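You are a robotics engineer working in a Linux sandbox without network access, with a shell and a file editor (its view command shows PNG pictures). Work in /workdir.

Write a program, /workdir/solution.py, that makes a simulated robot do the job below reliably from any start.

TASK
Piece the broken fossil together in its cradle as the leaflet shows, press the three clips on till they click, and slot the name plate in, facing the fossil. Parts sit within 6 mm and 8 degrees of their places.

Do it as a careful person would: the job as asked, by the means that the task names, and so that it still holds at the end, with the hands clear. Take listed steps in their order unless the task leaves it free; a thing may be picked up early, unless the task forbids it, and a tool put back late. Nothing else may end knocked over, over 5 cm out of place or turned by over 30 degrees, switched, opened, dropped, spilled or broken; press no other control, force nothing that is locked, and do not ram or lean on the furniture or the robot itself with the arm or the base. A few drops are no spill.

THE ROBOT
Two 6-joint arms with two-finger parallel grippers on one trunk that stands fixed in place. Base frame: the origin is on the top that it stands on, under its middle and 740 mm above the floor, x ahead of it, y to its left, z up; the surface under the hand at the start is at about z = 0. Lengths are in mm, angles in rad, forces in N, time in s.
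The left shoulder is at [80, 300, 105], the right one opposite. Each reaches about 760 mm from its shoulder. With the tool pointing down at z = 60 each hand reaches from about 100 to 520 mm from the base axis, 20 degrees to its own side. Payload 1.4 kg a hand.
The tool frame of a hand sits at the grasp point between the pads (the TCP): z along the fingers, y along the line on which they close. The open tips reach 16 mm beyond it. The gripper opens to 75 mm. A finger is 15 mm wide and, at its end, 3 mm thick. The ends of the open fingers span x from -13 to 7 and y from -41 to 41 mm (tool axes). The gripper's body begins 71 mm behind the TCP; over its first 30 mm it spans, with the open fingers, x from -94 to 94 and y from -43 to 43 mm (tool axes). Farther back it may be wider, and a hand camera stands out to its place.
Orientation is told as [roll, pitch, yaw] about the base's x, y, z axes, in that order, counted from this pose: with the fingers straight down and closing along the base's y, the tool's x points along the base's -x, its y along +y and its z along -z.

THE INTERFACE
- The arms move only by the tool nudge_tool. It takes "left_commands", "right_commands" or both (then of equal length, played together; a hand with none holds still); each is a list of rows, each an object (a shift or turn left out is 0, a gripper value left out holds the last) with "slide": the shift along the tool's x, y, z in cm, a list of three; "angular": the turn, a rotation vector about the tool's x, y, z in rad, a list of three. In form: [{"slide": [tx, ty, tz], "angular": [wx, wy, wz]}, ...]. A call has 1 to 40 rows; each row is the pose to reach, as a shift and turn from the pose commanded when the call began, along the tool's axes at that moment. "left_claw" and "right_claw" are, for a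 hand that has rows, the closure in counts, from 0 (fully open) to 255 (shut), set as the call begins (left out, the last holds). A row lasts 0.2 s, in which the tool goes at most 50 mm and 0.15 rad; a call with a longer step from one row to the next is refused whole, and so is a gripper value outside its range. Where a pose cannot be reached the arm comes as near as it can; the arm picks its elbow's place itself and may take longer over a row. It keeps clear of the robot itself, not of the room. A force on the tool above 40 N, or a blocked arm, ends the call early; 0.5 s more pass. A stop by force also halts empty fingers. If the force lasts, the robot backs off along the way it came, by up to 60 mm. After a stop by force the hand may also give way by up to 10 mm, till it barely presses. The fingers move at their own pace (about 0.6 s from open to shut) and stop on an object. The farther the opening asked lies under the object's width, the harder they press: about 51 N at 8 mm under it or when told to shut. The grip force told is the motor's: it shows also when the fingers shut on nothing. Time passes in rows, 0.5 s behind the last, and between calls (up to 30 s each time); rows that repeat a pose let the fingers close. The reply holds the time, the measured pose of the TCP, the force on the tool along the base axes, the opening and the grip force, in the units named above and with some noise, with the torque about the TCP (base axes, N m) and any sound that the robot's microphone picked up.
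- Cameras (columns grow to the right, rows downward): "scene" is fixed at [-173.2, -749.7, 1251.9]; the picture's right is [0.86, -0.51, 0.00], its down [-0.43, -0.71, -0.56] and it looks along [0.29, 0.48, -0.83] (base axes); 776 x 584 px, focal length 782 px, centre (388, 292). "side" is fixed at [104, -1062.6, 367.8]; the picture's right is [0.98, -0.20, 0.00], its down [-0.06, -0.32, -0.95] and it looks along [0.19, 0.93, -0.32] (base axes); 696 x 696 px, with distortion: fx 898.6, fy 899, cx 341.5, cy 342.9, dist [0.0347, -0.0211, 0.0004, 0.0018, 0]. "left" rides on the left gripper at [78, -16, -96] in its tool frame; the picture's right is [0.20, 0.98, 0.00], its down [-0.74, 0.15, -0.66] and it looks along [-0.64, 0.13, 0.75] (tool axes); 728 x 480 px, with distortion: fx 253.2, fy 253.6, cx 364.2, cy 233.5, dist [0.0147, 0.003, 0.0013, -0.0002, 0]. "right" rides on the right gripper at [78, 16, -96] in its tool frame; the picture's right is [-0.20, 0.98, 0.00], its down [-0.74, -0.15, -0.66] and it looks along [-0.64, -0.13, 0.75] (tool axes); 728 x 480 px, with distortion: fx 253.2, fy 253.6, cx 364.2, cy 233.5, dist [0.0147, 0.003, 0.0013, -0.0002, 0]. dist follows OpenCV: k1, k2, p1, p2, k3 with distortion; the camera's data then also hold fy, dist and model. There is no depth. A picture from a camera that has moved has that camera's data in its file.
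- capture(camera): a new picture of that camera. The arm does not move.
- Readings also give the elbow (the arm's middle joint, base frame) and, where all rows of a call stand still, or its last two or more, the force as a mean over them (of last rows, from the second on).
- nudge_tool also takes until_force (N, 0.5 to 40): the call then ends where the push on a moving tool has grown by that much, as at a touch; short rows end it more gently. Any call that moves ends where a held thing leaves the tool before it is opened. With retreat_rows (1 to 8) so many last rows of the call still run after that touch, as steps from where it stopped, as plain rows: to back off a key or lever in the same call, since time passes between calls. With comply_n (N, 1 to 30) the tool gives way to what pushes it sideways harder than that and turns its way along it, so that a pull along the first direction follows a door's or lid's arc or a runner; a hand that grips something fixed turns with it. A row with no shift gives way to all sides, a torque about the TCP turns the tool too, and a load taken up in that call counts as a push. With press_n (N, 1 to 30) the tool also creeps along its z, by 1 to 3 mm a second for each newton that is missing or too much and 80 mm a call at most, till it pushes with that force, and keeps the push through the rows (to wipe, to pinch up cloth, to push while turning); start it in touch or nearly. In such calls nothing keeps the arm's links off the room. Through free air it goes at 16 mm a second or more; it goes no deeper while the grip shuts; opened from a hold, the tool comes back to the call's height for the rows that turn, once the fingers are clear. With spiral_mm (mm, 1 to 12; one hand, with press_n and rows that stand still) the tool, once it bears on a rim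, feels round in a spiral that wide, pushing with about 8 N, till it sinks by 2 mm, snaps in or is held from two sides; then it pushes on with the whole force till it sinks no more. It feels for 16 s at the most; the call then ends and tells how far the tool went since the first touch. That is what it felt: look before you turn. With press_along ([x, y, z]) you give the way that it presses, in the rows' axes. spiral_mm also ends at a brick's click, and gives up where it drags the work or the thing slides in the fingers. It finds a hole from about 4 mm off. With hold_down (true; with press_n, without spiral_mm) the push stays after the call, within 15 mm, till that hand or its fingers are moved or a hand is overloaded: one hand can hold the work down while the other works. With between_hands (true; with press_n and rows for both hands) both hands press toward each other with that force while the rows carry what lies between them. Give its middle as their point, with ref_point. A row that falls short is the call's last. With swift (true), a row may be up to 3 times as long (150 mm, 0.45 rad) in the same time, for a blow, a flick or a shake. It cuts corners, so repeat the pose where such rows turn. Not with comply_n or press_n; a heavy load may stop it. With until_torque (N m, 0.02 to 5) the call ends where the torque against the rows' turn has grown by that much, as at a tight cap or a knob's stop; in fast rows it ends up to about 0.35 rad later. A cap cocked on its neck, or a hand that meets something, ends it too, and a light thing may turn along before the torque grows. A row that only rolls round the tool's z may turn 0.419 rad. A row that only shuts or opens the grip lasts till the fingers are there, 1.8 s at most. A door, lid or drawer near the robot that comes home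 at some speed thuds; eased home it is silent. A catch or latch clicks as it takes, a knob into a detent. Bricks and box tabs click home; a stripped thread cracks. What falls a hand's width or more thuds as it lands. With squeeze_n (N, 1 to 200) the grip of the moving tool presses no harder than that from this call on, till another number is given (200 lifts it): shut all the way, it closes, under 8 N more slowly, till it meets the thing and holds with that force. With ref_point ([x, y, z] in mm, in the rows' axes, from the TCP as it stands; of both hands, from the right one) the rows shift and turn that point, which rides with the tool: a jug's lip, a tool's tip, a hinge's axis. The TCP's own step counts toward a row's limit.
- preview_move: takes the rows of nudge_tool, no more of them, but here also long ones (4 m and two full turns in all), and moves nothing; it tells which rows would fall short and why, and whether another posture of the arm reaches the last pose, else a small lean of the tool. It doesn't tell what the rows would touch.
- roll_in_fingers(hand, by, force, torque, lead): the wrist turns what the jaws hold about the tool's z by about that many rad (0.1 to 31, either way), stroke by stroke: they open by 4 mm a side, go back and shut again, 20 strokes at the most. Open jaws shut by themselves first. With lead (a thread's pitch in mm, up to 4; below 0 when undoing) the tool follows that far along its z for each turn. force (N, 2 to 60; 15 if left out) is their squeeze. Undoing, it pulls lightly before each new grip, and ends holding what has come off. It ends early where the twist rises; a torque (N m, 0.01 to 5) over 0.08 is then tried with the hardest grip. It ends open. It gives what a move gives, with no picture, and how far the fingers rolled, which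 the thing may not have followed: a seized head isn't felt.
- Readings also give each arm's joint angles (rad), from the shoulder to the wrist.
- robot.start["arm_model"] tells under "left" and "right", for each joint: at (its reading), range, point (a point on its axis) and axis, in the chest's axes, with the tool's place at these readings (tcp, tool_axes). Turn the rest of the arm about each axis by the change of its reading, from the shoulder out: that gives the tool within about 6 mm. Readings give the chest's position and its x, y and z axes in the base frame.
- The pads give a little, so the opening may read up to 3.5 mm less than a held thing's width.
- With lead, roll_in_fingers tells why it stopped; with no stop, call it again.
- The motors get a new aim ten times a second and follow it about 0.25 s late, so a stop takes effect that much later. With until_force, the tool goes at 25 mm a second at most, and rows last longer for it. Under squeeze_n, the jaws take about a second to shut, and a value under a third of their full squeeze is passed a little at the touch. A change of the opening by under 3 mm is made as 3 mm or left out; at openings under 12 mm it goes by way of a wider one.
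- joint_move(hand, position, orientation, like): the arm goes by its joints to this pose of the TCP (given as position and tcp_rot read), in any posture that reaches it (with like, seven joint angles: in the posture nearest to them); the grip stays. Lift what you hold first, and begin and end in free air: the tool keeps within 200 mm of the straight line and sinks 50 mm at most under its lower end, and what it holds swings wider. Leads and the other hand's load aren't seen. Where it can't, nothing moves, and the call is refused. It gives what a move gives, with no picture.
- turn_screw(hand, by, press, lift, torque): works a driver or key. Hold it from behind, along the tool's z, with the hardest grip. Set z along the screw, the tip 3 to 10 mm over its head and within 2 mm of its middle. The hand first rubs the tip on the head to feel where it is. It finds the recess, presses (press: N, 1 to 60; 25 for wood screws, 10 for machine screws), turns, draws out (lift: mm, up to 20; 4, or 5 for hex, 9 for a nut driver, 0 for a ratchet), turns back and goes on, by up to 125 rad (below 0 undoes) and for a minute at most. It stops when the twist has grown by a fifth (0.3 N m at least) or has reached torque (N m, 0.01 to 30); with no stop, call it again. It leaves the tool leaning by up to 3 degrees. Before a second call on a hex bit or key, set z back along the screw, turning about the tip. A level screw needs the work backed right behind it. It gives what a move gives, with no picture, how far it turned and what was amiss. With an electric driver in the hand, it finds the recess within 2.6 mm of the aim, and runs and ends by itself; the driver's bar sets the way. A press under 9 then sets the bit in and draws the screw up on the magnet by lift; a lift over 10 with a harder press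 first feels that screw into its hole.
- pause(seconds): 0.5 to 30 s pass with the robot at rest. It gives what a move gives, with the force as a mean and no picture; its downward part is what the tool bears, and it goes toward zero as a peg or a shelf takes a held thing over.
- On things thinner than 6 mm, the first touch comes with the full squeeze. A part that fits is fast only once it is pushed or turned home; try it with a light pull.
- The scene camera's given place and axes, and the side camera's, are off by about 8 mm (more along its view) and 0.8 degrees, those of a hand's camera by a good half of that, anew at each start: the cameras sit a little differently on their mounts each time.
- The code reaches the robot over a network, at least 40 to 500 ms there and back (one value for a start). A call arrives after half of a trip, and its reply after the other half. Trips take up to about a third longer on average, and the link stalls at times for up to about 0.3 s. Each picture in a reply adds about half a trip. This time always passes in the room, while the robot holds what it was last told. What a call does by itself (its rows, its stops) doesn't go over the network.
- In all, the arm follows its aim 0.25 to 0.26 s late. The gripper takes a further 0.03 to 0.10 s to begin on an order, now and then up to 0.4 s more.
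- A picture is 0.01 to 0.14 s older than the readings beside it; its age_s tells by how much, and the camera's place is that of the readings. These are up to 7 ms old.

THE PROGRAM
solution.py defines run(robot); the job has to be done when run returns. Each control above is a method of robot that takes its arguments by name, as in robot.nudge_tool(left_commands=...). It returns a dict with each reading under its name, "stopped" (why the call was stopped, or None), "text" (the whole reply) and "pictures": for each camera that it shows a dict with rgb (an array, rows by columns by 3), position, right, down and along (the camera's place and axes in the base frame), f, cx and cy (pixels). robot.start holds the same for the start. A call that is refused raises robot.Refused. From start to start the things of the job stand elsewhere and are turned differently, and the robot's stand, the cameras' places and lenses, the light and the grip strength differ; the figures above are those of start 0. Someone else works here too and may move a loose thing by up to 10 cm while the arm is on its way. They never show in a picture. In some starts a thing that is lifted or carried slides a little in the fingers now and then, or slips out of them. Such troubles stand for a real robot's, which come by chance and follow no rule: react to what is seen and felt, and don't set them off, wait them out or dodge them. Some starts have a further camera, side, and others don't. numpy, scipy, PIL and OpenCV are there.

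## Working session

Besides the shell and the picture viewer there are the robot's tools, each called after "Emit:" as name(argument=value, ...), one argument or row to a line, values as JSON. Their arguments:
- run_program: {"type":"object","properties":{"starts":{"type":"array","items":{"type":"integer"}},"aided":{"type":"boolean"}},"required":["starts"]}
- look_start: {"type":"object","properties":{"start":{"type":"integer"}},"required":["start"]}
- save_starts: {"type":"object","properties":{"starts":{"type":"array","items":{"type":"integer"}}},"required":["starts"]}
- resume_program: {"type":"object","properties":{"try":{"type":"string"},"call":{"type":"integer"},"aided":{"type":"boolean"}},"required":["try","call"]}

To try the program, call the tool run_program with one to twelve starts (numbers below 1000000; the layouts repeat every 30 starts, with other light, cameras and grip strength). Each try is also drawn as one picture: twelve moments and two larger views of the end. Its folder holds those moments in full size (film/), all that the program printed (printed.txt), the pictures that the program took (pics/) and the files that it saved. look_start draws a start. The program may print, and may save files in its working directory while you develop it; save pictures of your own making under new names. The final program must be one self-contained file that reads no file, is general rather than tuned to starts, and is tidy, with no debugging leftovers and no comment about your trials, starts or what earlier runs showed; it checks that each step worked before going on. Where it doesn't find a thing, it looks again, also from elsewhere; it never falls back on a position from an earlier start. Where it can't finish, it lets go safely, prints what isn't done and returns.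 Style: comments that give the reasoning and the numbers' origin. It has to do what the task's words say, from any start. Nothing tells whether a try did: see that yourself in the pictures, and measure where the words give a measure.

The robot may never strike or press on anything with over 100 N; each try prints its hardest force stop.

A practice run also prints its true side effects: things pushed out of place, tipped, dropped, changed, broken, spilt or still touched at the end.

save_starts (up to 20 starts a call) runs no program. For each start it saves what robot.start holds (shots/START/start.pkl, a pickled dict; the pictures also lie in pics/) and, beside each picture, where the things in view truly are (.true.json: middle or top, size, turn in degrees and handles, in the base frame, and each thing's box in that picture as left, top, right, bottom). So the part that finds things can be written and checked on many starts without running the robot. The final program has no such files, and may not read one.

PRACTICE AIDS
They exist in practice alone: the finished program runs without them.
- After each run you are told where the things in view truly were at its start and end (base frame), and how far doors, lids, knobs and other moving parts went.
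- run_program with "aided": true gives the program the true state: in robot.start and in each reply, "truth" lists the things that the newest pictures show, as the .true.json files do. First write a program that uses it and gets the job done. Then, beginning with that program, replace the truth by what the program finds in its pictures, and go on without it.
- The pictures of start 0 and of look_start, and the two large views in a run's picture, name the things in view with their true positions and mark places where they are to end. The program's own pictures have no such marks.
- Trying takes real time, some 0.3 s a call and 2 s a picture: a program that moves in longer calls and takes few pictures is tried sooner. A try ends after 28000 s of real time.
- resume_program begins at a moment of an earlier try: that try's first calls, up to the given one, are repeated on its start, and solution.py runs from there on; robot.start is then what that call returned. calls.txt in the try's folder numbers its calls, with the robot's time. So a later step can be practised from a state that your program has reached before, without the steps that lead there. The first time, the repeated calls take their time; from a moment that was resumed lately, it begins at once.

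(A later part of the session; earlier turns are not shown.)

```bash
cd /workdir && cat src/f_planning.py
```

```text
# ------------------------------------------------------------------------------------- planning

# G is the tool's pose in the part's frame; only with a `final` grip can the part go into its place.
Grip = collections.namedtuple("Grip", "G width cost final number")
Hold = collections.namedtuple("Hold", "arm grip cost opening")
Step = collections.namedtuple("Step", "cost hold kind T taker")  # kind is "home", "down" or "pass", to the pose T
TIP, TIP_HALF = 16.0, 6.3  # how far the fingers reach beyond the TCP, and their ends' half width
MARGIN = 0.03  # kept from the joints' limits, for corrections
PLAYS = (18, 10)  # how much wider than a part the fingers open to take it: in the open, and in a tight place
# How far the tool may lean from a grip where the reach is short. The closing pads turn a loose part
# that far, and a piece drops flat in the trough; clips and plate must go in straight.
LEAN_TAKING, LEAN_PLACING = 0.12, {"piece": 0.08, "clip": 0.02, "plate": 0.02}


def grip_family(tips, down, across, width, tilts, cost, final):
    """The fingers reach along `down` till their lowest corner is level with `tips`, and close along
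    `across`: both ways round, and tilted about the line on which they close."""
    down, family = np.array(down, float), []
    for flip, tilt in itertools.product((1, -1), sorted({s * t for t in tilts for s in (1, -1)})):
        y = flip * np.array(across, float)
        R = np.c_[np.cross(y, down), y, down] @ ry(tilt)
        G = pose(R, tips - down * TIP_HALF * abs(math.sin(tilt)) - TIP * R[:, 2])
        family.append(Grip(G, width, cost + 3 * tilt ** 2, final, None))
    return family


@functools.lru_cache(None)
def grips(shape):
    family = []
    if shape is CLIP:
        # It goes on held across its bar, with the tips clear of the fossil. One that lies on its side
        # is taken by a leg or by the bar's other two faces, and one on its back by a leg.
        for y in (0, -14, 14):
            family += grip_family((0, y, 24.2), -UP, (1, 0, 0), 10.1, (0, 0.25, 0.5), abs(y) / 10, True)
        for x, y in itertools.product((1, -1), (1, -1)):
            family += grip_family((3.3 * x, 19 * y, 27.8), (x, 0, 0), UP, 8.0, (0, 0.3, 0.6), 0, False)
            for z in (6, 12):
                family += grip_family((3.3 * x, STUD_Y * y, z), (x, 0, 0), (0, 1, 0), 10.4, (0, 0.3), 0.5, False)
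        for y in (1, -1):
            family += grip_family((0, STUD_Y * y, 20), UP, (0, 1, 0), 10.4, (0, 0.3, 0.6), 0.5, False)
    elif shape is PLATE:
        # It goes in held by its faces. One that lies flat is taken by its edges, with the tips at the ground.
        for x in (0, -20, 20):
            family += grip_family((x, 0, 27), -UP, (0, 1, 0), 3.8, (0, 0.25, 0.5, 0.75, 1), abs(x) / 40, True)
        for x, y in itertools.product((0, -12, 12), (1, -1)):
            family += grip_family((x, 1.5 * y, 22.9), (0, y, 0), UP, 45.8, (0, 0.2), 1 + abs(x) / 12, False)
            family += grip_family((0, 1.5 * y, 16 + x / 2), (0, y, 0), (1, 0, 0), 69.4, (0, 0.2), 4, False)
    else:
        # A piece is held where its two sides face each other, with the tips 3 mm above the trough's rim.
        k = PIECES.index(shape)
        x = half_width(PIECE_X[k]) * (abs(CUTS[k]) - abs(CUTS[k + 1])) / 2
        width = 2 * half_width(PIECE_X[k] + x)
        family += grip_family((x, 0, 7.5), -UP, (0, 1, 0), width, (0, 0.15, 0.3, 0.45, 0.6), 0, True)
        # One that has toppled is taken by the same sides from an end or from below, or by its top and bottom.
        for down in np.array([(1, 0, 0), (-1, 0, 0), (0, 0, 1)]):
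            family += grip_family((x, 0, 8) + 3 * down, down, (0, 1, 0), width, (0, 0.3, 0.5, 0.65), 1, False)
        for down in np.array([(1, 0, 0), (-1, 0, 0), (0, 1, 0), (0, -1, 0)]):
            family += grip_family((0, 0, 10.4) + down, down, UP, 20.8, (0, 0.35), 2, False)
        # One whose sides are hemmed in is first taken out by its broken ends.
        across = unit(np.array([2, -CUTS[k] - CUTS[k + 1], 0]))
        width = PIECE_LENGTH[k] * across[0] + 8 * abs(CUTS[k] - CUTS[k + 1])
        family += grip_family((0, 0, 7.5), -UP, across, width, (0, 0.3), 3, False)
    return [g._replace(number=n) for n, g in enumerate(family)
            if clearance(hand_shape(round(g.width + 8), 1), g.G, shape, np.eye(4), 2) > 1]


def rough_grips(shape, T):
    """Grips from above across a part's whole breadth, at every yaw: for one that has fallen into a tight place."""
    family = []
    for yaw, depth in itertools.product(np.radians(range(0, 180, 15)), (0.65, 0.35)):
        corners = apply(T, shape.corners) @ rz(yaw)
        size = np.ptp(corners, axis=0)
        tips = apply(inv(T), rz(yaw) @ (corners.max(0) - size * (0.5, 0.5, depth)))
        if size[1] < 60:
            family += grip_family(tips, -T[2, :3], rz(yaw)[:, 1] @ T[:3, :3], size[1], (0, 0.3),
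                                  size[1] / 5 + 2 / depth, False)
    return [g._replace(number=-1 - n) for n, g in enumerate(family)]


def raised(arm, T, height, lean, pivot=None):
    """The joints for a tool pose moved up by a height, and how far the tool then leans outward about the
    pivot (or its tips); None if out of reach. The reach shrinks with height, so from 8 mm on it may lean more.
    The first 25 mm go along the pads' plane, so that slanting fingers pass the part between them."""
    pivot = apply(T, [0, 0, TIP]) if pivot is None else pivot
    axis = unit(np.cross(pivot - arm_foot(arm.side), UP))
    way = np.r_[-T[:2, 1] * T[2, 1] / max(1 - T[2, 1] ** 2, 0.25) * min(height, 25), height]
    for angle in np.arange(0, lean + 0.008 * max(0, height - 8) + 1e-6, 0.02):
        a = arm.solve(pose(turn(angle * axis), pivot + way) @ shift(*-pivot) @ T, MARGIN)
        if a is not None:
            return a, angle
    return None


class Planner:
    """Which arm can take what and how, and by which way it gets there."""

    def __init__(self, scene):
        self.scene = scene
        self.failures = collections.defaultdict(list)
        self.blocked = []  # places that did not prove free for setting down
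        self.daring = 0  # raised only where no other way is left: it narrows the margins that are mere caution

    def shun(self, part, hold, place=None):
        """A hold that did not work out costs more from now on, near a place or anywhere, so that another is tried."""
        self.failures[part, hold.arm, hold.grip.number].append(place)

    def standing(self, but=None):
        return [t for t in self.scene.found() if t is not but and not isinstance(t.parent, Arm)]

    def carrying_height(self):
        """Hands and loads travel 16 mm above the tallest thing, which at first is the plate in its stand."""
        return 16 + max([55] + [apply(t.where(), t.shape.corners)[:, 2].max() for t in self.standing()])

    def outline(self, arm):
        """The corners of a hand and its load, in the tool's frame."""
        part, corners = self.scene.held(arm), hand_shape(round(arm.opening), arm.side).corners
        return corners if part is None else np.vstack([corners, apply(part.T, part.shape.corners)])

    def lowest(self, arm, T):
        return apply(T, self.outline(arm))[:, 2].min()

    def above(self, arm, T, lean, corners):
        """Like `raised`, by as much as brings the corners (tool's frame) to carrying height. Leaning takes some back."""
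        height, tool, level = 0, T, self.carrying_height() + 2
        for _ in range(2):
            height += max(0, level - apply(tool, corners)[:, 2].min())
            posture = raised(arm, T, height, lean)
            if posture is None:
                break
            tool = arm.tool_at(posture[0])
        return posture

    def far_edge(self, point):
        """The leaflet stands behind all things, so it is at least this far off at a point of the work."""
        under = [t for t in [self.scene.cradle, *self.scene.boards]
                 if t.T is not None and (abs(apply(inv(t.T), point))[:2] < t.shape.high[:2] + 20).all()]
        return 30 + max([point[0] + 20] + [apply(t.T, t.shape.corners)[:, 0].max() for t in under])

    def room(self, arm, a, far):
        """How far a posture keeps from what no picture measures. The leaflet leans back at 54 degrees from
        behind the work (x = far), a wall may stand 150 mm beside the outermost thing, and the scene
        camera's pole rises between the arms. The robot itself stops a hand 50 to 92 mm from its arm's foot."""
        read, points, _ = linkage(arm.side, a)
        corners = hand_shape(40, arm.side).corners
        edge = max([455] + [(apply(t.where(), t.shape.corners)[:, 1] * arm.side).max() + 150 for t in self.standing()])
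        x, y, z = np.vstack([apply(arm.tool_at(a), corners), points[2:5]]).T
        radius = np.r_[np.zeros(len(corners)), 45, 60, 60]
        hand = apply(read, corners)
        foot = np.clip(hand, points[0] * [1, 1, 0], points[0])
        return min((0.81 * (max(far, 425) - x) + 0.59 * z - radius).min(), (edge - y * arm.side - radius).min(),
                   (np.hypot(x - 15, y) - 70 - radius).min(), hand[:, 0].min() - 25,
                   np.linalg.norm(hand - foot, axis=1).min() - 92 + 12 * self.daring)

    def route(self, arm, goal, far):
        """The postures to pass on the way to the goal: none if that is safe, else some with the hand drawn in."""
        other = next(a for a in self.scene.arms if a is not arm)
        height, load = self.carrying_height() - 8, self.scene.held(other)
        obstacles = [(hand_shape(round(other.opening), other.side), other.where())]
        obstacles += [(load.shape, load.where())] if load else []

        def free(a):
            T = arm.tool_at(a)
            return min(self.lowest(arm, T) - height, self.room(arm, a, far),
                       *(clearance(hand_shape(round(arm.opening), arm.side), T, *o, 20) - 12 for o in obstacles))

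        def drawn_in(a, radius):
            tucked = joint_angles(arm.side, pose(DOWN, arm_foot(arm.side) + (radius, 0, 45)))
            return np.r_[a[0], tucked[1:5], a[5]]

        start, middle = arm.command, (arm.command + goal) / 2
        routes = [[goal]] + [route for r in (260, 170) for route in (
            [drawn_in(middle, r), goal], [drawn_in(goal, r), goal], [drawn_in(start, r), goal],
            [drawn_in(start, r), drawn_in(goal, r), goal])]
        enough, tried = min(0, free(start) - 2, free(goal) - 2), []
        for route in routes:
            tried.append(min(free(a + (b - a) * s) for a, b in zip([start] + route, route) for s in np.arange(1, 11) / 10))
            if tried[-1] >= enough:
                break
        return routes[np.argmax(tried)]

    def viewpoints(self, place, arms, axis):
        """Postures from which a camera looks down steeply on a place, the best first: from along an axis if given."""
        options, yaws = [], (0, 0.7, -0.7, 1.4, -1.4, 1.9, -1.9)
        for arm, yaw, pitch, back in itertools.product(arms, yaws, (0, 0.3), (35, -15)):
            x, y, _ = place - arm_foot(arm.side)
            T = pose(rz(math.atan2(y, x) + yaw) @ ry(pitch) @ DOWN, place) @ shift(-back, 0, 0)
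            T = shift(*-(130 * T[:3, 2] / -T[2, 2])) @ T
            posture = raised(arm, T, 0, 0.5, place)
            if posture and self.room(arm, posture[0], self.far_edge(place)) > 0:
                if self.lowest(arm, arm.tool_at(posture[0])) > self.carrying_height():
                    askew = 0 if axis is None else abs(T[:3, 1] @ axis)
                    cost = 0.2 * abs(yaw) + pitch + 2 * posture[1] + 0.3 * (back < 0) + 2 * askew ** 2
                    options.append((cost, arm, posture[0]))
        return [option[1:] for option in sorted(options, key=lambda o: o[0])]

    def gaps(self, shape, T, but):
        """The gaps of a placed shape, up to 8 mm: to table, boards and cradle, and to the loose things."""
        gaps = [apply(T, shape.corners)[:, 2].min(), 8]
        for thing in self.standing(but):
            loose = thing in self.scene.parts and not thing.done
            gaps[loose] = min(gaps[loose], clearance(shape, T, thing.shape, thing.where(), 8))
        return gaps

    def effort(self, arm, T, grip, lean):
        """A quick test of the joints alone: the cost of holding a part at T, infinite if it cannot be."""
        tool = T @ grip.G
        high = tool[2, 2] < -0.5 and raised(arm, tool, 8, lean)
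        if not high or not raised(arm, tool, 0, lean):
            return np.inf
        return grip.cost + 25 * high[1] + 6 * max(0, 0.2 - spare_travel(high[0]))

    def hold(self, arm, part, T, grip, lean, plays):
        """The same with all obstacles, for the fingers opened by one of the plays. Gives a Hold or None."""
        failures = [p is None or np.linalg.norm(p - T[:3, 3]) < 35 for p in self.failures[part, arm, grip.number]]
        cost = self.effort(arm, T, grip, lean) + 2 * sum(failures)
        if cost == np.inf:
            return None
        corners = self.outline(arm) if part.parent is arm else hand_shape(round(grip.width), arm.side).corners
        postures = [raised(arm, T @ grip.G, h, lean) for h in (0, 14, 30)] + [self.above(arm, T @ grip.G, lean, corners)]
        if not all(postures) or min(self.room(arm, a, self.far_edge(T[:3, 3])) for a, _ in postures) < 0:
            return None
        options = []
        for k, play in enumerate(plays):
            opening = min(grip.width + play, 75)
            shape = hand_shape(round(opening), arm.side)
            fixed, loose = np.min([self.gaps(shape, arm.tool_at(a), part) for a, _ in postures[:3]], 0)
            if fixed > -1.2 * (self.daring + (part.parent is arm)) and loose > 0.5:
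                options.append(Hold(arm, grip, cost + 0.5 * k + 3 / loose, opening))
                if loose > 5:
                    break
        return min(options, key=lambda h: h.cost, default=None)

    def holds(self, part, T, lean, plays, family):
        found = (self.hold(arm, part, T, grip, lean, plays) for arm in self.scene.arms for grip in family)
        return sorted(filter(None, found), key=lambda h: h.cost)

    def resting_places(self, part):
        """Places on level ground with room all round, each with a cost. Close to the robot few grips are left."""
        circle = rod(0, 0, part.shape.radius + 4, 0, 0, STEEL)[0][:12]
        others = [(t.shape, inv(t.where())) for t in self.standing(part) if t not in self.scene.boards]
        for x, y in itertools.product(range(130, 401, 22), range(-374, 375, 22)):
            ring = np.vstack([circle, circle / 2, [0, 0, 0]]) + (x, y, 0)
            heights = self.scene.floor(ring)
            if np.ptp(heights) == 0 and heights[0] in (0, BOARD_FLOOR):
                ring[:, 2] = heights + 6
                free = min(shape.distance(apply(T, ring), 30) for shape, T in others)
                if free > 8 and all(np.hypot(x - p[0], y - p[1]) > 35 for p in self.blocked):
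                    yield ring[-1] - 6 * UP, 15 / free + 0.3 * (heights[0] == 0) + max(0, 230 - x) / 60

    def by_table(self, part, starts, ends):
        """The best way to set a part down upright so that it can be taken again with one of the end holds."""
        def few(holds):
            """The best hold for each arm and each way round."""
            return {(h.arm, *h.grip.G[:3, 1].round()): h for h in holds[::-1] if h.grip.G[2, 2] < -0.7}.values()

        def best(holds, T):
            return min(((h.cost + self.effort(h.arm, T, h.grip, 0), h) for h in holds), key=lambda o: o[0],
                       default=(np.inf, None))

        starts, ends, steps = few(starts), few(ends), []
        for (place, cost), yaw in itertools.product(self.resting_places(part), np.radians(range(0, 360, 20))):
            T = pose(rz(yaw), place)
            first, giver = best(starts, T)
            second, taker = best(ends if first < np.inf else [], T)
            if second < np.inf:
                way = np.linalg.norm(place - part.middle()) / 500
                steps.append(Step(2 + cost + way + first + second, giver, "down", T, taker))
        for step in sorted(steps, key=lambda s: s.cost)[:150]:
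            if all(self.hold(h.arm, part, step.T, h.grip, 0, PLAYS[:1]) for h in (step.hold, step.taker)):
                return [step]
        return []

    def by_hand(self, part, starts, ends):
        """Ways to pass a part to the other hand: between the arms, with the hands coming from both sides."""
        steps, height = [], self.carrying_height()
        for pair in sorted(itertools.product(starts, ends), key=lambda p: p[0].cost + p[1].cost):
            giver, taker = pair
            a, b = giver.grip.G[:3, 2], taker.grip.G[:3, 2]
            hands = [hand_shape(round(h.grip.width + PLAYS[0]), h.arm.side) for h in pair]
            if giver.arm is taker.arm or a @ b > 0.6 or clearance(hands[0], giver.grip.G, hands[1], taker.grip.G, 6) < 5:
                continue
            z, y = -unit(a + b), unit(b - a) * giver.arm.side
            level = pose(np.array([np.cross(y, z), y, z])) @ shift(*-part.shape.centre)
            for x, yaw, pitch, roll in itertools.product((250, 310), (0, -0.4, 0.4), (0, -0.4), (0, -0.3, 0.3)):
                T = pose(rz(yaw) @ ry(pitch) @ rx(roll), (x, 0, height + 55)) @ level
                postures = [(h.arm, h.arm.solve(T @ h.grip.G @ shift(0, 0, -back), 0.12)) for h in pair for back in (0, 50)]
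                if all(q is not None for _, q in postures) and all(
                        self.room(arm, q, 0) > 0 and apply(arm.tool_at(q), hands[0].corners)[:, 2].min() > height
                        for arm, q in postures):
                    cramped = max(0, 0.35 - min(spare_travel(q) for _, q in postures))
                    steps.append(Step(2 + giver.cost + taker.cost + 6 * cramped, giver, "pass", T, taker))
            if len(steps) > 30:
                break
        return steps

    def by_tipping(self, part, starts):
        """A way to set a part down as nearly upright as the hand can tilt: some 40 degrees toward its broad
        side and 57 toward a finger, before its body meets the table. Let go, the part tips onto the nearest face."""
        options = []
        for hold, pitch, roll in itertools.product(starts, np.arange(-7, 8) / 10, (0, -0.4, 0.4, -0.8, 0.8, -1, 1)):
            T = laid(part.shape, ry(pitch) @ rx(roll) @ DOWN @ hold.grip.G[:3, :3].T)
            hand = hand_shape(round(hold.grip.width + PLAYS[1]), hold.arm.side)
            if apply(T @ hold.grip.G, hand.corners)[:, 2].min() > -1 and math.cos(pitch) * math.cos(roll) > 0.52:
                options.append((hold.cost + 10 * math.acos(min(1, T[2, 2])) + 3 * (pitch ** 2 + roll ** 2), hold, T))
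        places = sorted(self.resting_places(part), key=lambda p: p[1] + np.linalg.norm(p[0] - part.middle()) / 500)
        for cost, hold, T in sorted(options, key=lambda o: o[0])[:30]:
            for (place, _), yaw in itertools.product(places[:60:3], np.radians(range(0, 360, 30))):
                goal = pose(rz(yaw), place) @ T
                if self.hold(hold.arm, part, goal, hold.grip, 0, PLAYS[1:]):
                    return Step(cost, hold, "down", goal, None)
        return None

    def starts(self, part, rough=False):
        """The holds with which a part can be taken where it lies, or the one that it is in."""
        if isinstance(part.parent, Arm):
            return [Hold(part.parent, part.grip._replace(G=inv(part.T), cost=0), 0, None)]
        family = grips(part.shape) + (rough_grips(part.shape, part.where()) if rough else [])
        return self.holds(part, part.where(), LEAN_TAKING, PLAYS, family)

    def best_step(self, part, goals):
        final, lean = [g for g in grips(part.shape) if g.final], LEAN_PLACING[part.kind]
        starts, steps = self.starts(part), []
        for start, goal in itertools.product(starts, goals):
            end = start.grip.final and self.hold(start.arm, part, goal, start.grip, lean, (1,))
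            if end:
                steps.append(Step(start.cost + end.cost, start, "home", goal, None))
        if starts and min((s.cost for s in steps), default=np.inf) > 5:
            ends = sorted((h for goal in goals for h in self.holds(part, goal, lean, (1,), final)), key=lambda h: h.cost)
            if part.kind != "plate":
                steps += self.by_table(part, starts, ends)
            if part.kind != "piece" and not steps:
                anyhow = [Hold(arm, grip, grip.cost, None) for arm in self.scene.arms for grip in final]
                steps = self.by_hand(part, starts, ends) or self.by_hand(part, starts, anyhow)
        return min(steps, key=lambda s: s.cost, default=None)

    def next_step(self, part, goals):
        """How to hold a part and where to bring it next, on its way to one of the goals; with no goals, just
        to a free place. None if there is no way."""
        for direct, self.daring in itertools.product((True, False) if goals else (False,), range(4)):
            step = self.best_step(part, goals) if direct else self.by_tipping(part, self.starts(part, rough=True))
            if step is not None:
                return step
        return None
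```

```bash
cd /workdir && sed -n 296,360p src/e_scene.py; cat src/g_motion.py
```

```text
        thing.put(None)
        tries = [t for t in tries if t[0].quality > SEEN and t[0].length > 600]
        if not tries:
            return None
        fit, view, T = max(tries, key=lambda t: t[0].quality * t[0].length ** 0.15)
        thing.put(T, S)
        for _ in self.replay([view]):
            self.accept(view, thing, fit)
        return view

    def find_cradle(self, views):
        def features(hues):
            felt = ramp(hues[..., 0], 0.5, 0.7) * ramp(hues[..., 1], 0.3, 0.15)
            return 2 * np.dstack([ramp(hues.sum(2), 0.45, 0.65) * (1 - felt), felt]) - [1, 0.3]

        def template(x, y):
            body = (abs(x) < 157) & (abs(y) < 65)
            trough = (abs(x) < TROUGH_END) & (abs(y - TROUGH_Y) < half_width(x))
            felt = trough & (x < min([TROUGH_END] + [p.T[0, 3] - 16 for p in self.pieces if p.done]))
            return np.dstack([1.5 * (body & ~trough) - 0.5 * ((abs(x) < 177) & (abs(y) < 85)), 3.0 * felt - 0.5 * body])

        return self.find_large(views, self.cradle, DECK, features, template, np.radians(np.arange(0, 360, 7.5)))

    def find_board(self, views, board):
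        def features(hues):
            return np.dstack([2 * ramp(hues.sum(2), 0.06, 0.14) * ramp(hues[..., 0], 0.6, 0.5) - 1] * 2)

        def template(x, y):
            beyond = np.maximum(abs(x) - BOARD_HALF[0], abs(y) - BOARD_HALF[1])
            return np.dstack([1.5 * (beyond < 0) - 0.5 * (beyond < 25)] * 2)

        return self.find_large(views, board, BOARD_FLOOR, features, template, np.radians(np.arange(0, 180, 6)))

    def find_ground(self, views):
        """Finds the cradle and the boards. Seeing them again in the other views tells the arms' errors."""
        found_in = {t: self.find_cradle(views) if t is self.cradle else self.find_board(views, t)
                    for t in [self.cradle, *self.boards] if t.T is None}
        self.calibrate((view, t) for t, first in found_in.items() for view in views if first not in (None, view))

    def find_plate(self, views):
        """The stand sits in a corner of one board, with the print toward the board's middle."""
        tries, S = [], spread((0.04, 0.005, 0.02), (1, 1, 0.5))
        for view in self.replay(views):
            for board, half_turn in itertools.product([b for b in self.boards if b.T is not None], (0, np.pi)):
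                place = pose(rz(half_turn)) @ shift(*STAND_AT)
                self.plate.put(place, S, board)
                eye = apply(inv(self.plate.where()), view.arm.camera()[0][:3, 3])
                if eye[1] < -25 and np.linalg.norm(eye) < 380:
                    tries.append((self.fit(view, self.plate), board, place))
        self.plate.put(None)
        tries = [t for t in tries if t[0].quality > SEEN + 0.05 and t[0].length > 130]
        if tries:
            _, board, place = max(tries, key=lambda t: t[0].quality * t[0].length ** 0.3)
            self.stand.put(place, spread(0.002, 0.2), board)
            self.plate.put(place, S, board)
            self.calibrate((view, self.plate) for view in views)

    def colour_map(self, view, kind, known):
        """From 1 where a pixel has the colour of that kind of part to -1 where it has not; 0 where it is hidden."""
        hues = self.hues(view)
        if kind == "clip":  # yellower than wood; glare may be anything
            match = np.maximum(ramp(hues[..., 1] - hues[..., 0], 0.14, 0.28), 0.5 * ramp(view.image[..., 1], 215, 235))
            match = cv2.morphologyEx(match, cv2.MORPH_CLOSE, np.ones((5, 5)))
        else:  # darker than the ground about it, once the white lines are rubbed out
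            light = view.image.max(2)


# --------------------------------------------------------------------------------------- motion

STIFFNESS = np.array([80.0, 80, 80, 10, 10, 10])  # N m per rad: how hard each joint pulls toward its command
FRICTION = 0.01  # the most by which a free joint comes to rest off its command
# A fading shake (rad) frees the joints of their friction; with these signs the fingertips hardly move.
SHAKE = np.outer([0.014, -0.012, 0.01, -0.008, 0.006, -0.004, 0.002, 0, 0], [1, 1, -1, 1, -1, 1])
SQUEEZE = {"piece": 30, "clip": 200, "plate": 200}  # N; clips and plate are pushed home by the pads' friction


class Setback(Exception):
    """A step did not work out. The job takes stock and tries again."""


class Motion:
    """Moves the arms in joint space, so that the elbow and the wrist go the way that was planned."""

    def __init__(self, robot, scene, planner):
        self.robot, self.scene, self.planner = robot, scene, planner
        self.parked, self.clicked = set(), False
        self.adrift = set()  # arms whose command is only guessed since a stop

    def send(self, arm, postures, **options):
        base = inv(linkage(arm.side, arm.command)[0])
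        rows = [{"slide": (D[:3, 3] / 10).tolist(), "angular": turn_vector(D[:3, :3]).tolist()}
                for D in (base @ linkage(arm.side, a)[0] for a in postures)]
        try:
            reply = self.robot.nudge_tool(**{arm.name + "_commands": rows}, **options)
        except self.robot.Refused as refusal:
            raise Setback(f"a move was refused ({refusal})") from None
        self.scene.update(reply)
        self.clicked |= any(sound in reply["text"].partition("heard")[2] for sound in ("snap", "click"))
        trouble = reply["stopped"] or "out of reach" in reply["text"] and "the arm fell short"
        arm.command = arm.joints if trouble else postures[-1]
        if trouble:
            self.adrift.add(arm)
        part = self.scene.held(arm)
        # The pads give by up to 3.5 mm; fingers that have closed further hold nothing.
        if part is not None and arm.opening < max(part.grip.width - 7, 0.2):
            part.lose()
            raise Setback(f"the {part.name} slipped out")
        if trouble:
            raise Setback(trouble)

    def move(self, arm, postures, pace=40, shake=False, **options):
        """Goes through the postures by at most `pace` mm a row, and a matching turn (the limits are 50 and 0.15)."""
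        path = [arm.command]
        for b in postures:
            a = path[-1]
            fine = [linkage(arm.side, a + (b - a) * s)[0] for s in np.linspace(0, 1, 13)]
            steps = np.array([change(A, B) for A, B in zip(fine, fine[1:])])
            rate = max(np.linalg.norm(steps[:, 3:], axis=1).max(), 300 * np.linalg.norm(steps[:, :3], axis=1).max())
            path += list(np.linspace(a, b, 2 + int(12 * rate / pace))[1:])
        path = path[1:] + (list(path[-1] + SHAKE) if shake else path[-1:])
        self.parked.discard(arm)
        for first in range(0, len(path), 40):
            self.send(arm, path[first:first + 40], **options)

    def claw(self, arm, opening):
        return {arm.name + "_claw": round(255 * (1 - min(opening, 75) / 75))}

    def open(self, arm, opening):
        self.send(arm, [arm.command] * 3, **self.claw(arm, opening))

    def shut(self, arm, part):
        self.send(arm, [arm.command] * 7, squeeze_n=SQUEEZE[part.kind], **self.claw(arm, 0))

    def settle(self, arm, a, pace=12, **options):
        """An exact move in free air. After the shake the joints rest on their command, and so tell where that
        truly is. Stiff joints may need the move again to come within 1.5 mm."""
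        for _ in range(3):
            self.move(arm, [a], pace, shake=True, **options)
            arm.command = a + 0.7 * np.clip(arm.joints - a, -2 * FRICTION, 2 * FRICTION)
            if np.linalg.norm(change(arm.tool_at(a), arm.where())[3:]) < 1.5:
                break

    def press(self, arm, a, point, force, pace=6):
        """Goes to a posture and on by as much as makes the soft joints push on a point with a force (a vector)."""
        _, points, axes = linkage(arm.side, a)
        torques = (axes * np.cross(point - points, force)).sum(1) / 1000
        self.move(arm, [np.clip(a + torques / STIFFNESS, LOWEST, HIGHEST)], pace)

    def rise(self, arm):
        """Straight up to the carrying height."""
        T = arm.where()
        height = self.planner.carrying_height() + 2 - self.planner.lowest(arm, T)
        if height > 3:
            postures = [raised(arm, T, h, 0) or raised(arm, T, h, 0.4) for h in (min(12, height), min(30, height), height)]
            self.move(arm, [p[0] for p in postures if p], 15)

    def travel(self, arm, goal, far=0, opening=None):
        self.rise(arm)
        far = max(far, self.planner.far_edge(arm.where()[:3, 3]))
        self.move(arm, self.planner.route(arm, goal, far), **({} if opening is None else self.claw(arm, opening)))
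        if arm in self.adrift:  # in free air the joints tell where it is
            self.adrift.remove(arm)
            arm.command = arm.joints

    def park(self, arm):
        """Beside its own foot, out of the other arm's way."""
        if arm not in self.parked:
            self.travel(arm, joint_angles(arm.side, pose(DOWN, (200, 345 * arm.side, 150))))
            self.parked.add(arm)

    def go(self, arm, goal, far=0, opening=None):
        """Travels with the other arm parked."""
        self.park(next(a for a in self.scene.arms if a is not arm))
        self.travel(arm, goal, far, opening)

    def look(self, arm):
        return View(arm, self.robot.capture(camera=arm.name)["pictures"][arm.name], self.scene.readings)
```

```bash
cd /workdir && cat src/h_job.py
```

```text
# -------------------------------------------------------------------------------------- the job

# Tool poses (x, y, z, yaw, pitch) of the right hand, mirrored for the left, whose pictures cover the table.
# The wrist turns widely between them, which tells the joints' errors apart.
SURVEY = [(250, -360, 140, 0, 0.1), (320, -360, 150, 0.4, 0), (300, -370, 150, 1.3, 0.4), (270, -350, 150, 2.0, 0.4),
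          (360, -90, 120, 0.4, 0), (310, -90, 150, -1.0, 0.2), (320, -50, 150, -1.4, 0.2), (290, -200, 150, -1.6, 0.4)]
LOOKOUTS = [np.array([x, y, 10.0]) for x in (180, 360) for y in range(-560, 461, 170)]
PUSHED = spread((0.002, 0.002, 0.05), (5, 5, 0.3))  # how a board or the cradle may have been shifted
SETTLED = spread(0.05, 2)  # how a part may move as it is let go
# Where a part is aimed, one hop after another, till it drops into its guide: a sunflower spiral 3 mm wide.
AIMS = [np.zeros(2)] + [0.65 * math.sqrt(k) * rz(2.4 * k - 0.8)[:2, 0] for k in range(22)]
# In their places the pieces keep 1 mm from each other and from the trough's ends, so there are only 10 mm to
# spare. To leave room for the last piece, the others go this far toward the wide end: well within the task's 6 mm.
GAP, CLOSE_UP = 1.0, 2.0
ENTRY = {"piece": TROUGH_DEPTH, "clip": STUD_HEIGHT, "plate": SLOT_DEPTH}  # how deep each kind goes into its guide
SUNK = {"piece": 3, "clip": 5, "plate": 5}  # a part that comes down lower than this over its place has found the guide
IN_GUIDE = spread((0.01, 0.01, 0.02), (1.2, 0.6, 0.3))  # the play that a part has there


class Job:
    def __init__(self, robot):
        scene = self.scene = Scene(robot.start)
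        self.planner = Planner(scene)
        self.motion = Motion(robot, scene, self.planner)
        self.first_views = [View(arm, robot.start["pictures"][arm.name], scene.readings) for arm in scene.arms]
        # The places in the cradle's frame, in the leaflet's order. The pieces lie on 0.3 mm of felt.
        self.places = {scene.pieces[k]: shift(PIECE_X[k], TROUGH_Y, DECK + 0.3) for k in reversed(range(9))}
        self.places.update({clip: shift(x, TROUGH_Y, DECK) for clip, x in zip(scene.clips, STUDS_X)})
        self.places[scene.plate] = shift(0, SLOT_Y, DECK)
        self.setbacks = 0  # how many steps in a row have failed
        self.unplanned = collections.Counter()  # how often no way was found for a part
        self.checked = False  # whether the finished fossil has been looked over

    # Looking

    def look_at(self, place, axis=None, choice=0):
        """A view of a place from above, by an arm that holds something if there is one. None if out of reach."""
        arms = [arm for arm in self.scene.arms if self.scene.held(arm)] or self.scene.arms
        options = self.planner.viewpoints(place, arms, axis)
        if not options:
            return None
        arm, posture = options[min(3 * choice, len(options) - 1)]
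        self.motion.go(arm, posture, self.planner.far_edge(place), None if self.scene.held(arm) else 0)
        view = self.motion.look(arm)
        self.follow_ground(view, place)
        return view

    def find_in(self, views):
        """Looks in the views for all that is not found."""
        scene = self.scene
        scene.find_ground(views)
        if scene.plate.T is None:
            scene.find_plate(views)
        scene.search(views, "piece")
        scene.search(views, "clip")

    def survey(self):
        """Gets to know the arms and the table from scratch."""
        scene, views = self.scene, []
        scene.forget_all()
        for view in scene.replay(self.first_views):
            scene.see_fingers(view)
        for arm, (x, y, z, yaw, pitch) in itertools.product(scene.arms, SURVEY):
            T = pose(rz(-yaw * arm.side) @ ry(pitch) @ DOWN, (x, -y * arm.side, z))
            with contextlib.suppress(Setback):  # what a missed view would have shown is looked for later
                self.motion.go(arm, joint_angles(arm.side, T), opening=0)
            views.append(self.motion.look(arm))
            scene.note_tint(views[-1])
        self.find_in(views)
        scene.search(views, "piece", thorough=True)

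    def search_at(self, part, place):
        """Looks at a place from up to three sides, for a part that may have fallen over there."""
        views, axis = [], None
        for _ in range(3):
            view = self.look_at(place, axis)
            if view is not None:
                views.append(view)
                self.find_in([view])
                axis = rz(np.pi / 3) @ (view.arm.where()[:3, 0] if axis is None else axis)
            if part.T is not None or not views:
                return
        self.scene.search_fallen(views, part, place)
        if part.T is None and part.kind == "piece":
            self.scene.search(views, "piece", thorough=True)

    def find(self, thing):
        """Looks about for a thing: where it was last seen, then ever farther off, then from other sides."""
        scene, views, start = self.scene, [], np.array([300, -450.0, 10])
        if thing.last_seen is not None:
            start = np.r_[apply(thing.last_seen, thing.shape.centre)[:2], 10]
            if thing in scene.parts:
                self.search_at(thing, start)
        for choice in range(2):
            for place in sorted(LOOKOUTS, key=lambda p: np.linalg.norm(p - start)):
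                if thing.T is not None:
                    return
                view = self.look_at(place, None, choice)
                if view is not None:
                    views.append(view)
                    self.find_in([view])
            # Another piece may have been taken for this one: let them all be told apart anew.
            if thing.T is None and thing.kind == "piece":
                for piece in scene.loose("piece"):
                    piece.lose()
                scene.search(views, "piece", thorough=True)
            for place in scene.unexplained(views, thing.kind) if thing in scene.parts else []:
                if thing.T is None:
                    self.search_at(thing, place)
        if thing.T is None:
            raise LookupError(f"the {thing.name} is nowhere to be seen")

    def follow_ground(self, view, place):
        """Measures the cradle and the boards about a place, which also keeps the arm's errors known there."""
        for thing in [self.scene.cradle, *self.scene.boards]:
            if thing.T is not None and thing.shape.distance(apply(inv(thing.T), place[None]), 90) < 90:
                if self.scene.follow(view, thing, PUSHED) is False:
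                    self.scene.forget(thing)

    def follow_around(self, view, place, but):
        """Measures all that lies about a place, so that the fingers keep clear of it."""
        self.follow_ground(view, place)
        for part in self.scene.loose("piece") + self.scene.loose("clip"):
            if part is not but and part.T is not None and np.linalg.norm(part.middle() - place) < 120:
                if self.scene.follow(view, part, SETTLED) is False:
                    part.lose()
        self.find_in([view])

    def see_held(self, view, part):
        """A part can slide and turn between the pads, but only in their plane. False if it clearly does not show."""
        to_part = adjoint(inv(part.T))
        slid = to_part @ spread((0.002, 0.15, 0.002), (5, 0.05, 5)) @ to_part.T
        part.loosen(slid / 400)
        seen = self.scene.follow(view, part, slid, SHADED) or self.scene.follow(view, part, 9 * slid, SHADED)
        return seen is not False

    def follow_held(self, view, part):
        if not self.see_held(view, part):
            raise Setback(f"the {part.name} does not show between the fingers")

    # Handling

    def posture(self, arm, T, height, lean, pivot=None):
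        posture = raised(arm, T, height, lean, pivot)
        if posture is None:
            raise Setback("out of reach")
        return posture[0]

    def hover(self, arm, T, lean, opening=None):
        """Travels to above a tool pose."""
        posture = self.planner.above(arm, T, lean, self.planner.outline(arm))
        if posture is None:
            raise Setback("out of reach")
        self.motion.go(arm, posture[0], self.planner.far_edge(T[:3, 3]), opening)

    def grasp(self, arm, part, grip):
        """Shuts the fingers on a part. The pads centre it and turn its faces parallel to them."""
        self.motion.shut(arm, part)
        if grip.final:
            caught = max(grip.width - 6, 0.2) < arm.opening < grip.width + 4
        else:  # a fallen part may lie otherwise than it seemed; any hold will do that has nothing fixed in it
            pinch = hand_shape(max(0, round(arm.opening) - 4), arm.side)
            caught = (arm.opening > max(min(part.shape.high - part.shape.low) - 6, 0.2)
                      and self.planner.gaps(pinch, shift(0, 0, 4) @ arm.where(), part)[0] > -0.5)
        if not caught:
            self.motion.open(arm, grip.width + PLAYS[1])
            raise Setback(f"the fingers do not close on the {part.name}")
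        pads = shift(0, 0, TIP - 4)
        T = inv(arm.where() @ pads) @ part.where()
        T = pose(turn(np.cross(T[:3, :3] @ grip.G[:3, 1], (0, 1, 0)))) @ T
        T = shift(0, -(T @ grip.G)[1, 3], 0) @ T
        S = spread((0.02, 0.025, 0.02), (1, 0.4, 0.8)) * (1 if grip.final else 4)
        part.put(pads @ T, adjoint(inv(T)) @ S @ adjoint(inv(T)).T, arm)
        part.grip = grip._replace(width=arm.opening + 1.5)

    def release(self, part, parent):
        arm = part.parent
        self.motion.move(arm, [arm.joints], 6)
        part.hand_to(parent)
        self.motion.open(arm, max(part.grip.width + PLAYS[1], 16))
        part.loosen(spread(0.02, 1))

    def pick(self, part, hold):
        scene, arm, grip = self.scene, hold.arm, hold.grip
        self.hover(arm, part.where() @ grip.G, LEAN_TAKING, hold.opening)
        view = self.motion.look(arm)
        scene.see_fingers(view)
        self.follow_around(view, part.middle(), part)
        if part.T is None or not scene.confirm(view, part):
            part.lose()
            self.find_in([view])
            raise Setback(f"the {part.name} is not where it was")
        hold = self.planner.hold(arm, part, part.where(), grip, LEAN_TAKING, PLAYS)
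        if hold is None:
            raise Setback(f"no room for the fingers at the {part.name}")
        over = 7 + apply(part.where(), part.shape.corners)[:, 2].max() - self.planner.lowest(arm, part.where() @ grip.G)
        self.motion.settle(arm, self.posture(arm, part.where() @ grip.G, over, LEAN_TAKING), 15,
                           **self.motion.claw(arm, hold.opening))
        view = self.motion.look(arm)
        self.follow_ground(view, part.middle())
        if part.T is None or not scene.follow(view, part, SETTLED, SHADED):
            raise Setback(f"the {part.name} is not under the fingers")
        self.motion.settle(arm, self.posture(arm, part.where() @ grip.G, 0, LEAN_TAKING + 0.04), 7)
        if part.kind == "plate" and not grip.final:  # it lies flat and is thin: the tips must touch the ground
            self.motion.move(arm, [self.posture(arm, part.where() @ grip.G, -4, LEAN_TAKING + 0.04)], 3)
        self.grasp(arm, part, grip)
        self.motion.rise(arm)
        self.follow_held(self.motion.look(arm), part)

    def set_down(self, part, T):
        """Puts a held part on the ground. Unless it is upright and in plain view, it has to be found again."""
        arm = part.parent
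        self.hover(arm, T @ inv(part.T), 0.04)
        view = self.motion.look(arm)
        self.see_held(view, part)
        self.follow_around(view, T[:3, 3], part)
        if min(self.planner.gaps(part.shape, shift(0, 0, 4) @ T, part)) < 1:
            self.planner.blocked.append(T[:3, 3])
            raise Setback("the place for setting down is not free")
        self.motion.settle(arm, self.posture(arm, T @ inv(part.T), 8, 0.04, T[:3, 3]), 15)
        view = self.motion.look(arm)
        known = self.see_held(view, part) and T[2, 2] > 0.999
        self.follow_ground(view, T[:3, 3])
        self.lower(part, T)
        if known:
            part.put(*self.scene.resting(part, pose(T[:3, :3], part.T[:3, 3]), 0.05, 2))
        else:
            part.lose()

    def lower(self, part, T):
        """Brings a part down till the ground bears it, and lets go."""
        arm = part.parent
        self.motion.move(arm, [self.posture(arm, T @ inv(part.T), -3, 0.04, T[:3, 3])], 4)
        self.release(part, None)
        self.motion.rise(arm)

    def put_aside(self, part):
        step = self.planner.next_step(part, [])
        if step is None:
            raise LookupError(f"there is no room to set down the {part.name}")
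        self.set_down(part, step.T)

    def pass_over(self, part, step):
        scene, motion, giver, (taker, grip) = self.scene, self.motion, part.parent, step.taker[:2]
        motion.go(giver, self.posture(giver, step.T @ inv(part.T), 0, 0.1))
        self.follow_held(motion.look(giver), part)
        motion.travel(taker, self.posture(taker, part.where() @ grip.G @ shift(0, 0, -50), 0, 0.1),
                      opening=grip.width + PLAYS[0])
        leaving = taker
        try:
            for back in (18, 0):
                if not scene.follow(motion.look(taker), part, SETTLED, SHADED):
                    raise Setback(f"the other hand does not see the {part.name}")
                motion.settle(taker, self.posture(taker, part.where() @ grip.G @ shift(0, 0, -back), 0, 0.04), 8)
            opening = part.grip.width + PLAYS[0]
            self.grasp(taker, part, grip)
            leaving = giver
            motion.open(giver, opening)
        finally:
            motion.move(leaving, [self.posture(leaving, leaving.where() @ shift(0, 0, -50), 0, 0.2)], 12)
        self.follow_held(motion.look(taker), part)

    # Putting the parts in

    def offset(self, part, place):
        """The part's turn and shift from a place in the cradle. A clip is the same either way round."""
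        T = inv(self.scene.cradle.T) @ part.where()
        return change(place @ pose(rz(np.pi * (part.kind == "clip" and T[0, 0] * place[0, 0] < 0))), T)

    def is_home(self, part):
        """Down in its guide (a part on a rim is 5 mm up or more), and within the task's 6 mm and 8 degrees."""
        x = self.offset(part, self.places[part])
        return np.linalg.norm(x[:3]) < 0.11 and np.linalg.norm(x[3:5]) < 5.5 and x[5] < 2.8

    def watch(self, part):
        """Measures the cradle from the hand that holds a part, and checks the pieces next to that part's place.
        The part itself is measured only from high up: lower down, its guide's edges would be taken for its own."""
        scene, view = self.scene, self.motion.look(part.parent)
        if self.offset(part, self.places[part])[5] > 35:
            self.follow_held(view, part)
        if not scene.follow(view, scene.cradle, PUSHED):
            scene.forget(scene.cradle)
            raise Setback("the cradle is not where it was")
        for piece in scene.pieces:
            if piece.done and part.kind == "piece" and abs(self.places[piece] - self.places[part]).max() < 40:
                if scene.shows(view, piece) is False:
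                    piece.done = False
                    raise Setback(f"the {piece.name} does not show in its place")

    def free_span(self, piece):
        """How far from its place a piece can go along the trough: toward the narrow end, and the wide one."""
        k, pieces, span = self.scene.pieces.index(piece), self.scene.pieces, []
        for j in (k - 1, k + 1):
            if j in (-1, 9):
                span.append((j - k) * GAP)
            else:
                span.append(pieces[j].T[0, 3] - PIECE_X[j] + (j - k) * GAP if pieces[j].done else (j - k) * 10)
        return span

    def aim(self, part, place, height, aside=(0, 0)):
        """The posture that holds a part over a place in the cradle."""
        T = self.scene.cradle.T @ place @ shift(*aside, 0)
        return self.posture(part.parent, T @ inv(part.T), height, LEAN_PLACING[part.kind], T[:3, 3])

    def enter(self, part, place, fasten=None):
        """Gets a part into its guide. The arm is too soft to drag it over the rim, so it hops, till the
        part sinks and `fasten` confirms by feel or sound that it is in."""
        entry, trim = ENTRY[part.kind], np.zeros(2)
        for k, aim in enumerate(AIMS):
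            lift = max(self.offset(part, place)[5], entry) + 5 if k else entry + 4
            self.motion.move(part.parent, [self.aim(part, place, h, aim + trim) for h in (lift, lift, -2, -2)], 4)
            if k % 4 == 1 or self.offset(part, place)[5] < SUNK[part.kind]:
                self.watch(part)
            x = self.offset(part, place)
            if x[5] < SUNK[part.kind] and (fasten is None or fasten(part, place)):
                return
            if part.kind == "clip" and not SUNK["clip"] <= x[5] < entry + 2.5:
                self.mend_depth(part, entry + 0.5 - x[5])
            trim += 0.5 * np.clip(aim - x[3:5], -2, 2)
        raise Setback(f"the {part.name} does not go in")

    def mend_depth(self, clip, rise):
        """A clip that does not snap stands on its studs, whatever height the pictures gave. What one camera
        tells poorly is distance, so the error is mended along the line of sight."""
        sight = clip.middle() - clip.parent.camera()[0][:3, 3]
        clip.T = inv(clip.parent.where()) @ shift(*sight * rise / sight[2]) @ clip.where()

    def approach(self, part, place, height):
        self.motion.settle(part.parent, self.aim(part, place, height), 10)
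        self.watch(part)
        if self.offset(part, place)[5] > height + 4:
            raise Setback(f"something is in the {part.name}'s way")

    def lay_in(self, piece, place):
        """A piece goes down 4 mm short of its wider neighbour, and is then slid up to it."""
        k = self.scene.pieces.index(piece)
        for height in (27, TROUGH_DEPTH + 4):  # over the other pieces, then over the rim
            low, high = self.free_span(piece)
            along = max(high - 4, (low + high) / 2) if k else high - 4
            self.approach(piece, place @ shift(along, 0, 0), height)
        along = max(along, min(low + 2.5, high))
        self.enter(piece, place @ shift(along, 0, 0))
        # Friction holds the soft arm back, so its aim moves on by what is missing.
        aim = goal = min(CLOSE_UP, (9 - k) * GAP) if k else along
        for _ in range(6):
            if self.offset(piece, place)[3] < goal - 0.5:
                self.motion.move(piece.parent, [self.aim(piece, place, 1, (aim, 0))], 3, shake=True)
                aim += min(goal - self.offset(piece, place)[3], 3)
        self.motion.move(piece.parent, [self.aim(piece, place, -1, self.offset(piece, place)[3:5])], 3)

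    def seat(self, plate, place):
        """Pushes the plate toward each end of the slot with 3 N, which also lets a corner drop that hangs on an
        end. In the slot, play and the arm's give let it go some 5 mm; outside, it would go over twice as far."""
        posture, along, stops = self.aim(plate, place, 0), self.scene.cradle.T[:3, 0], []
        for force in (3 * along - 2 * UP, -3 * along - 2 * UP, -3 * UP):
            self.motion.press(plate.parent, posture, apply(self.scene.cradle.T, place[:3, 3]), force)
            stops.append(self.offset(plate, place)[3])
        return stops[0] - stops[1] < 8.5

    def press_on(self, clip, place):
        """A clip takes 5 to 25 N. The push grows till it is heard to snap."""
        arm, motion = clip.parent, self.motion
        posture, motion.clicked = self.aim(clip, place, 0), False
        try:
            for force in (10, 18, 26, 33):
                motion.press(arm, posture, apply(arm.tool_at(posture), (0, 0, 12)), -force * UP, 10)
                if motion.clicked:
                    break
        finally:
            motion.move(arm, [posture], 15)
        return motion.clicked

    def insert(self, part, goal):
        scene, motion, arm = self.scene, self.motion, part.parent
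        place = inv(scene.cradle.T) @ goal
        self.hover(arm, goal @ inv(part.T), LEAN_PLACING[part.kind])
        self.watch(part)
        if part.kind == "piece":
            self.lay_in(part, place)
            place = place @ shift(self.offset(part, place)[3], 0, 0)
        else:
            for height in (12, 4):
                self.approach(part, place, ENTRY[part.kind] + height)
            self.enter(part, place, self.press_on if part.kind == "clip" else self.seat)
        self.release(part, scene.cradle)
        part.put(place, IN_GUIDE, scene.cradle)
        part.done = part.kind == "clip"  # the click tells more than a picture could
        motion.rise(arm)
        if part.kind == "piece":
            view = motion.look(arm)
            self.follow_ground(view, part.middle())
            part.done = part.T is not None and bool(scene.shows(view, part)) and self.is_home(part)

    def inspect(self, parts):
        """Looks at parts in the cradle from across the trough, which shows best how they lie. Only those that
        do not show as expected are measured anew, as the lines on neighbouring pieces can mislead a free fit.
        Those that are not home count as loose again."""
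        scene, doubts = self.scene, {part: [] for part in parts}
        for choice, part in itertools.product(range(2), parts):
            view = self.look_at(part.middle(), scene.cradle.T[:3, 1], choice) if part in doubts else None
            if scene.cradle.T is None:
                raise Setback("the cradle is not where it was")
            for other in list(doubts if view is not None else []):
                if np.linalg.norm(other.middle() - part.middle()) < 80:
                    doubts.pop(other) if scene.shows(view, other) else doubts[other].append(view)
        for part in parts:
            seen = [scene.follow(view, part, 4 * SETTLED) for view in scene.replay(doubts.get(part, []))]
            if False in seen and not any(seen):
                part.lose()
            else:
                part.done = self.is_home(part)
                part.hand_to(scene.cradle if part.done else None)

    # The whole

    def carry_on(self, part):
        """Picks a part up or brings it on by one step. Each step is planned from what is known now."""
        goal = self.scene.cradle.T @ self.places[part]
        step = self.planner.next_step(part, [goal] + [goal @ pose(rz(np.pi))] * (part.kind == "clip"))
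        if step is None:
            self.unplanned[part] += 1
            if self.unplanned[part] > 2 or isinstance(part.parent, Arm):
                raise LookupError(f"no arm can bring the {part.name} to its place")
            part.lose()
            raise Setback(f"no grip fits the {part.name} as it was seen")
        lying_at = None if isinstance(part.parent, Arm) else part.where()[:3, 3]
        try:
            if lying_at is not None:
                self.pick(part, step.hold)
            elif step.kind == "home":
                self.insert(part, step.T)
            else:
                self.planner.shun(part, step.hold)
                self.set_down(part, step.T) if step.kind == "down" else self.pass_over(part, step)
        except Setback:
            self.planner.shun(part, step.hold, lying_at)
            raise

    def advance(self, part):
        """Does the next thing that the first unfinished part calls for."""
        scene = self.scene
        held = next(filter(None, map(scene.held, scene.arms)), None)
        if scene.cradle.T is None:
            self.find(scene.cradle)
        elif part.kind != "clip" and part.parent is scene.cradle:
            self.inspect([part])
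        elif held is not None and (held is not part or self.setbacks > 2):
            self.put_aside(held)
        elif part.T is None:
            self.find(part)
        elif part.kind != "clip" and held is None and self.is_home(part):
            self.inspect([part])
        elif part.kind != "piece" and not self.checked:  # once the clips are on, no piece can be mended
            self.inspect(scene.pieces[::-1])
            self.checked = all(piece.done for piece in scene.pieces)
        else:
            self.carry_on(part)

    def work(self):
        steps, failed = collections.Counter(), collections.Counter()
        self.survey()
        while not all(part.done for part in self.places):
            part = next(part for part in self.places if not part.done)
            steps[part] += 1
            if steps[part] > 45:  # a part takes 2 to 4 steps, and about 7 more after a fall
                raise LookupError(f"the {part.name} could not be put in")
            try:
                self.advance(part)
                self.setbacks = 0
            except (Setback, np.linalg.LinAlgError) as setback:
                print(f"Trying again: {setback}.")
                self.setbacks += 1
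                failed[part] += 1
                if failed[part] % 6 == 0:
                    self.survey()

    def wind_up(self, arm):
        """Sets down what a hand still holds, at a free place or else where it is, and draws the hand back."""
        for attempt in range(4):
            with contextlib.suppress(Setback, LookupError):
                part = self.scene.held(arm)
                if part is not None and attempt < 2:
                    self.put_aside(part)
                elif part is not None:
                    self.lower(part, self.scene.resting(part, part.where(), 0, 0)[0])
                return self.motion.park(arm)

    def run(self):
        try:
            self.work()
        except LookupError as trouble:
            print(f"Stopping: {trouble}.")
        for arm in sorted(self.scene.arms, key=lambda a: self.scene.held(a) is None):
            self.wind_up(arm)
        left = [part.name for part in self.places if not part.done]
        print("Not done: " + ", ".join(left) if left else "The fossil is mounted.")


def run(robot):
    Job(robot).run()
```

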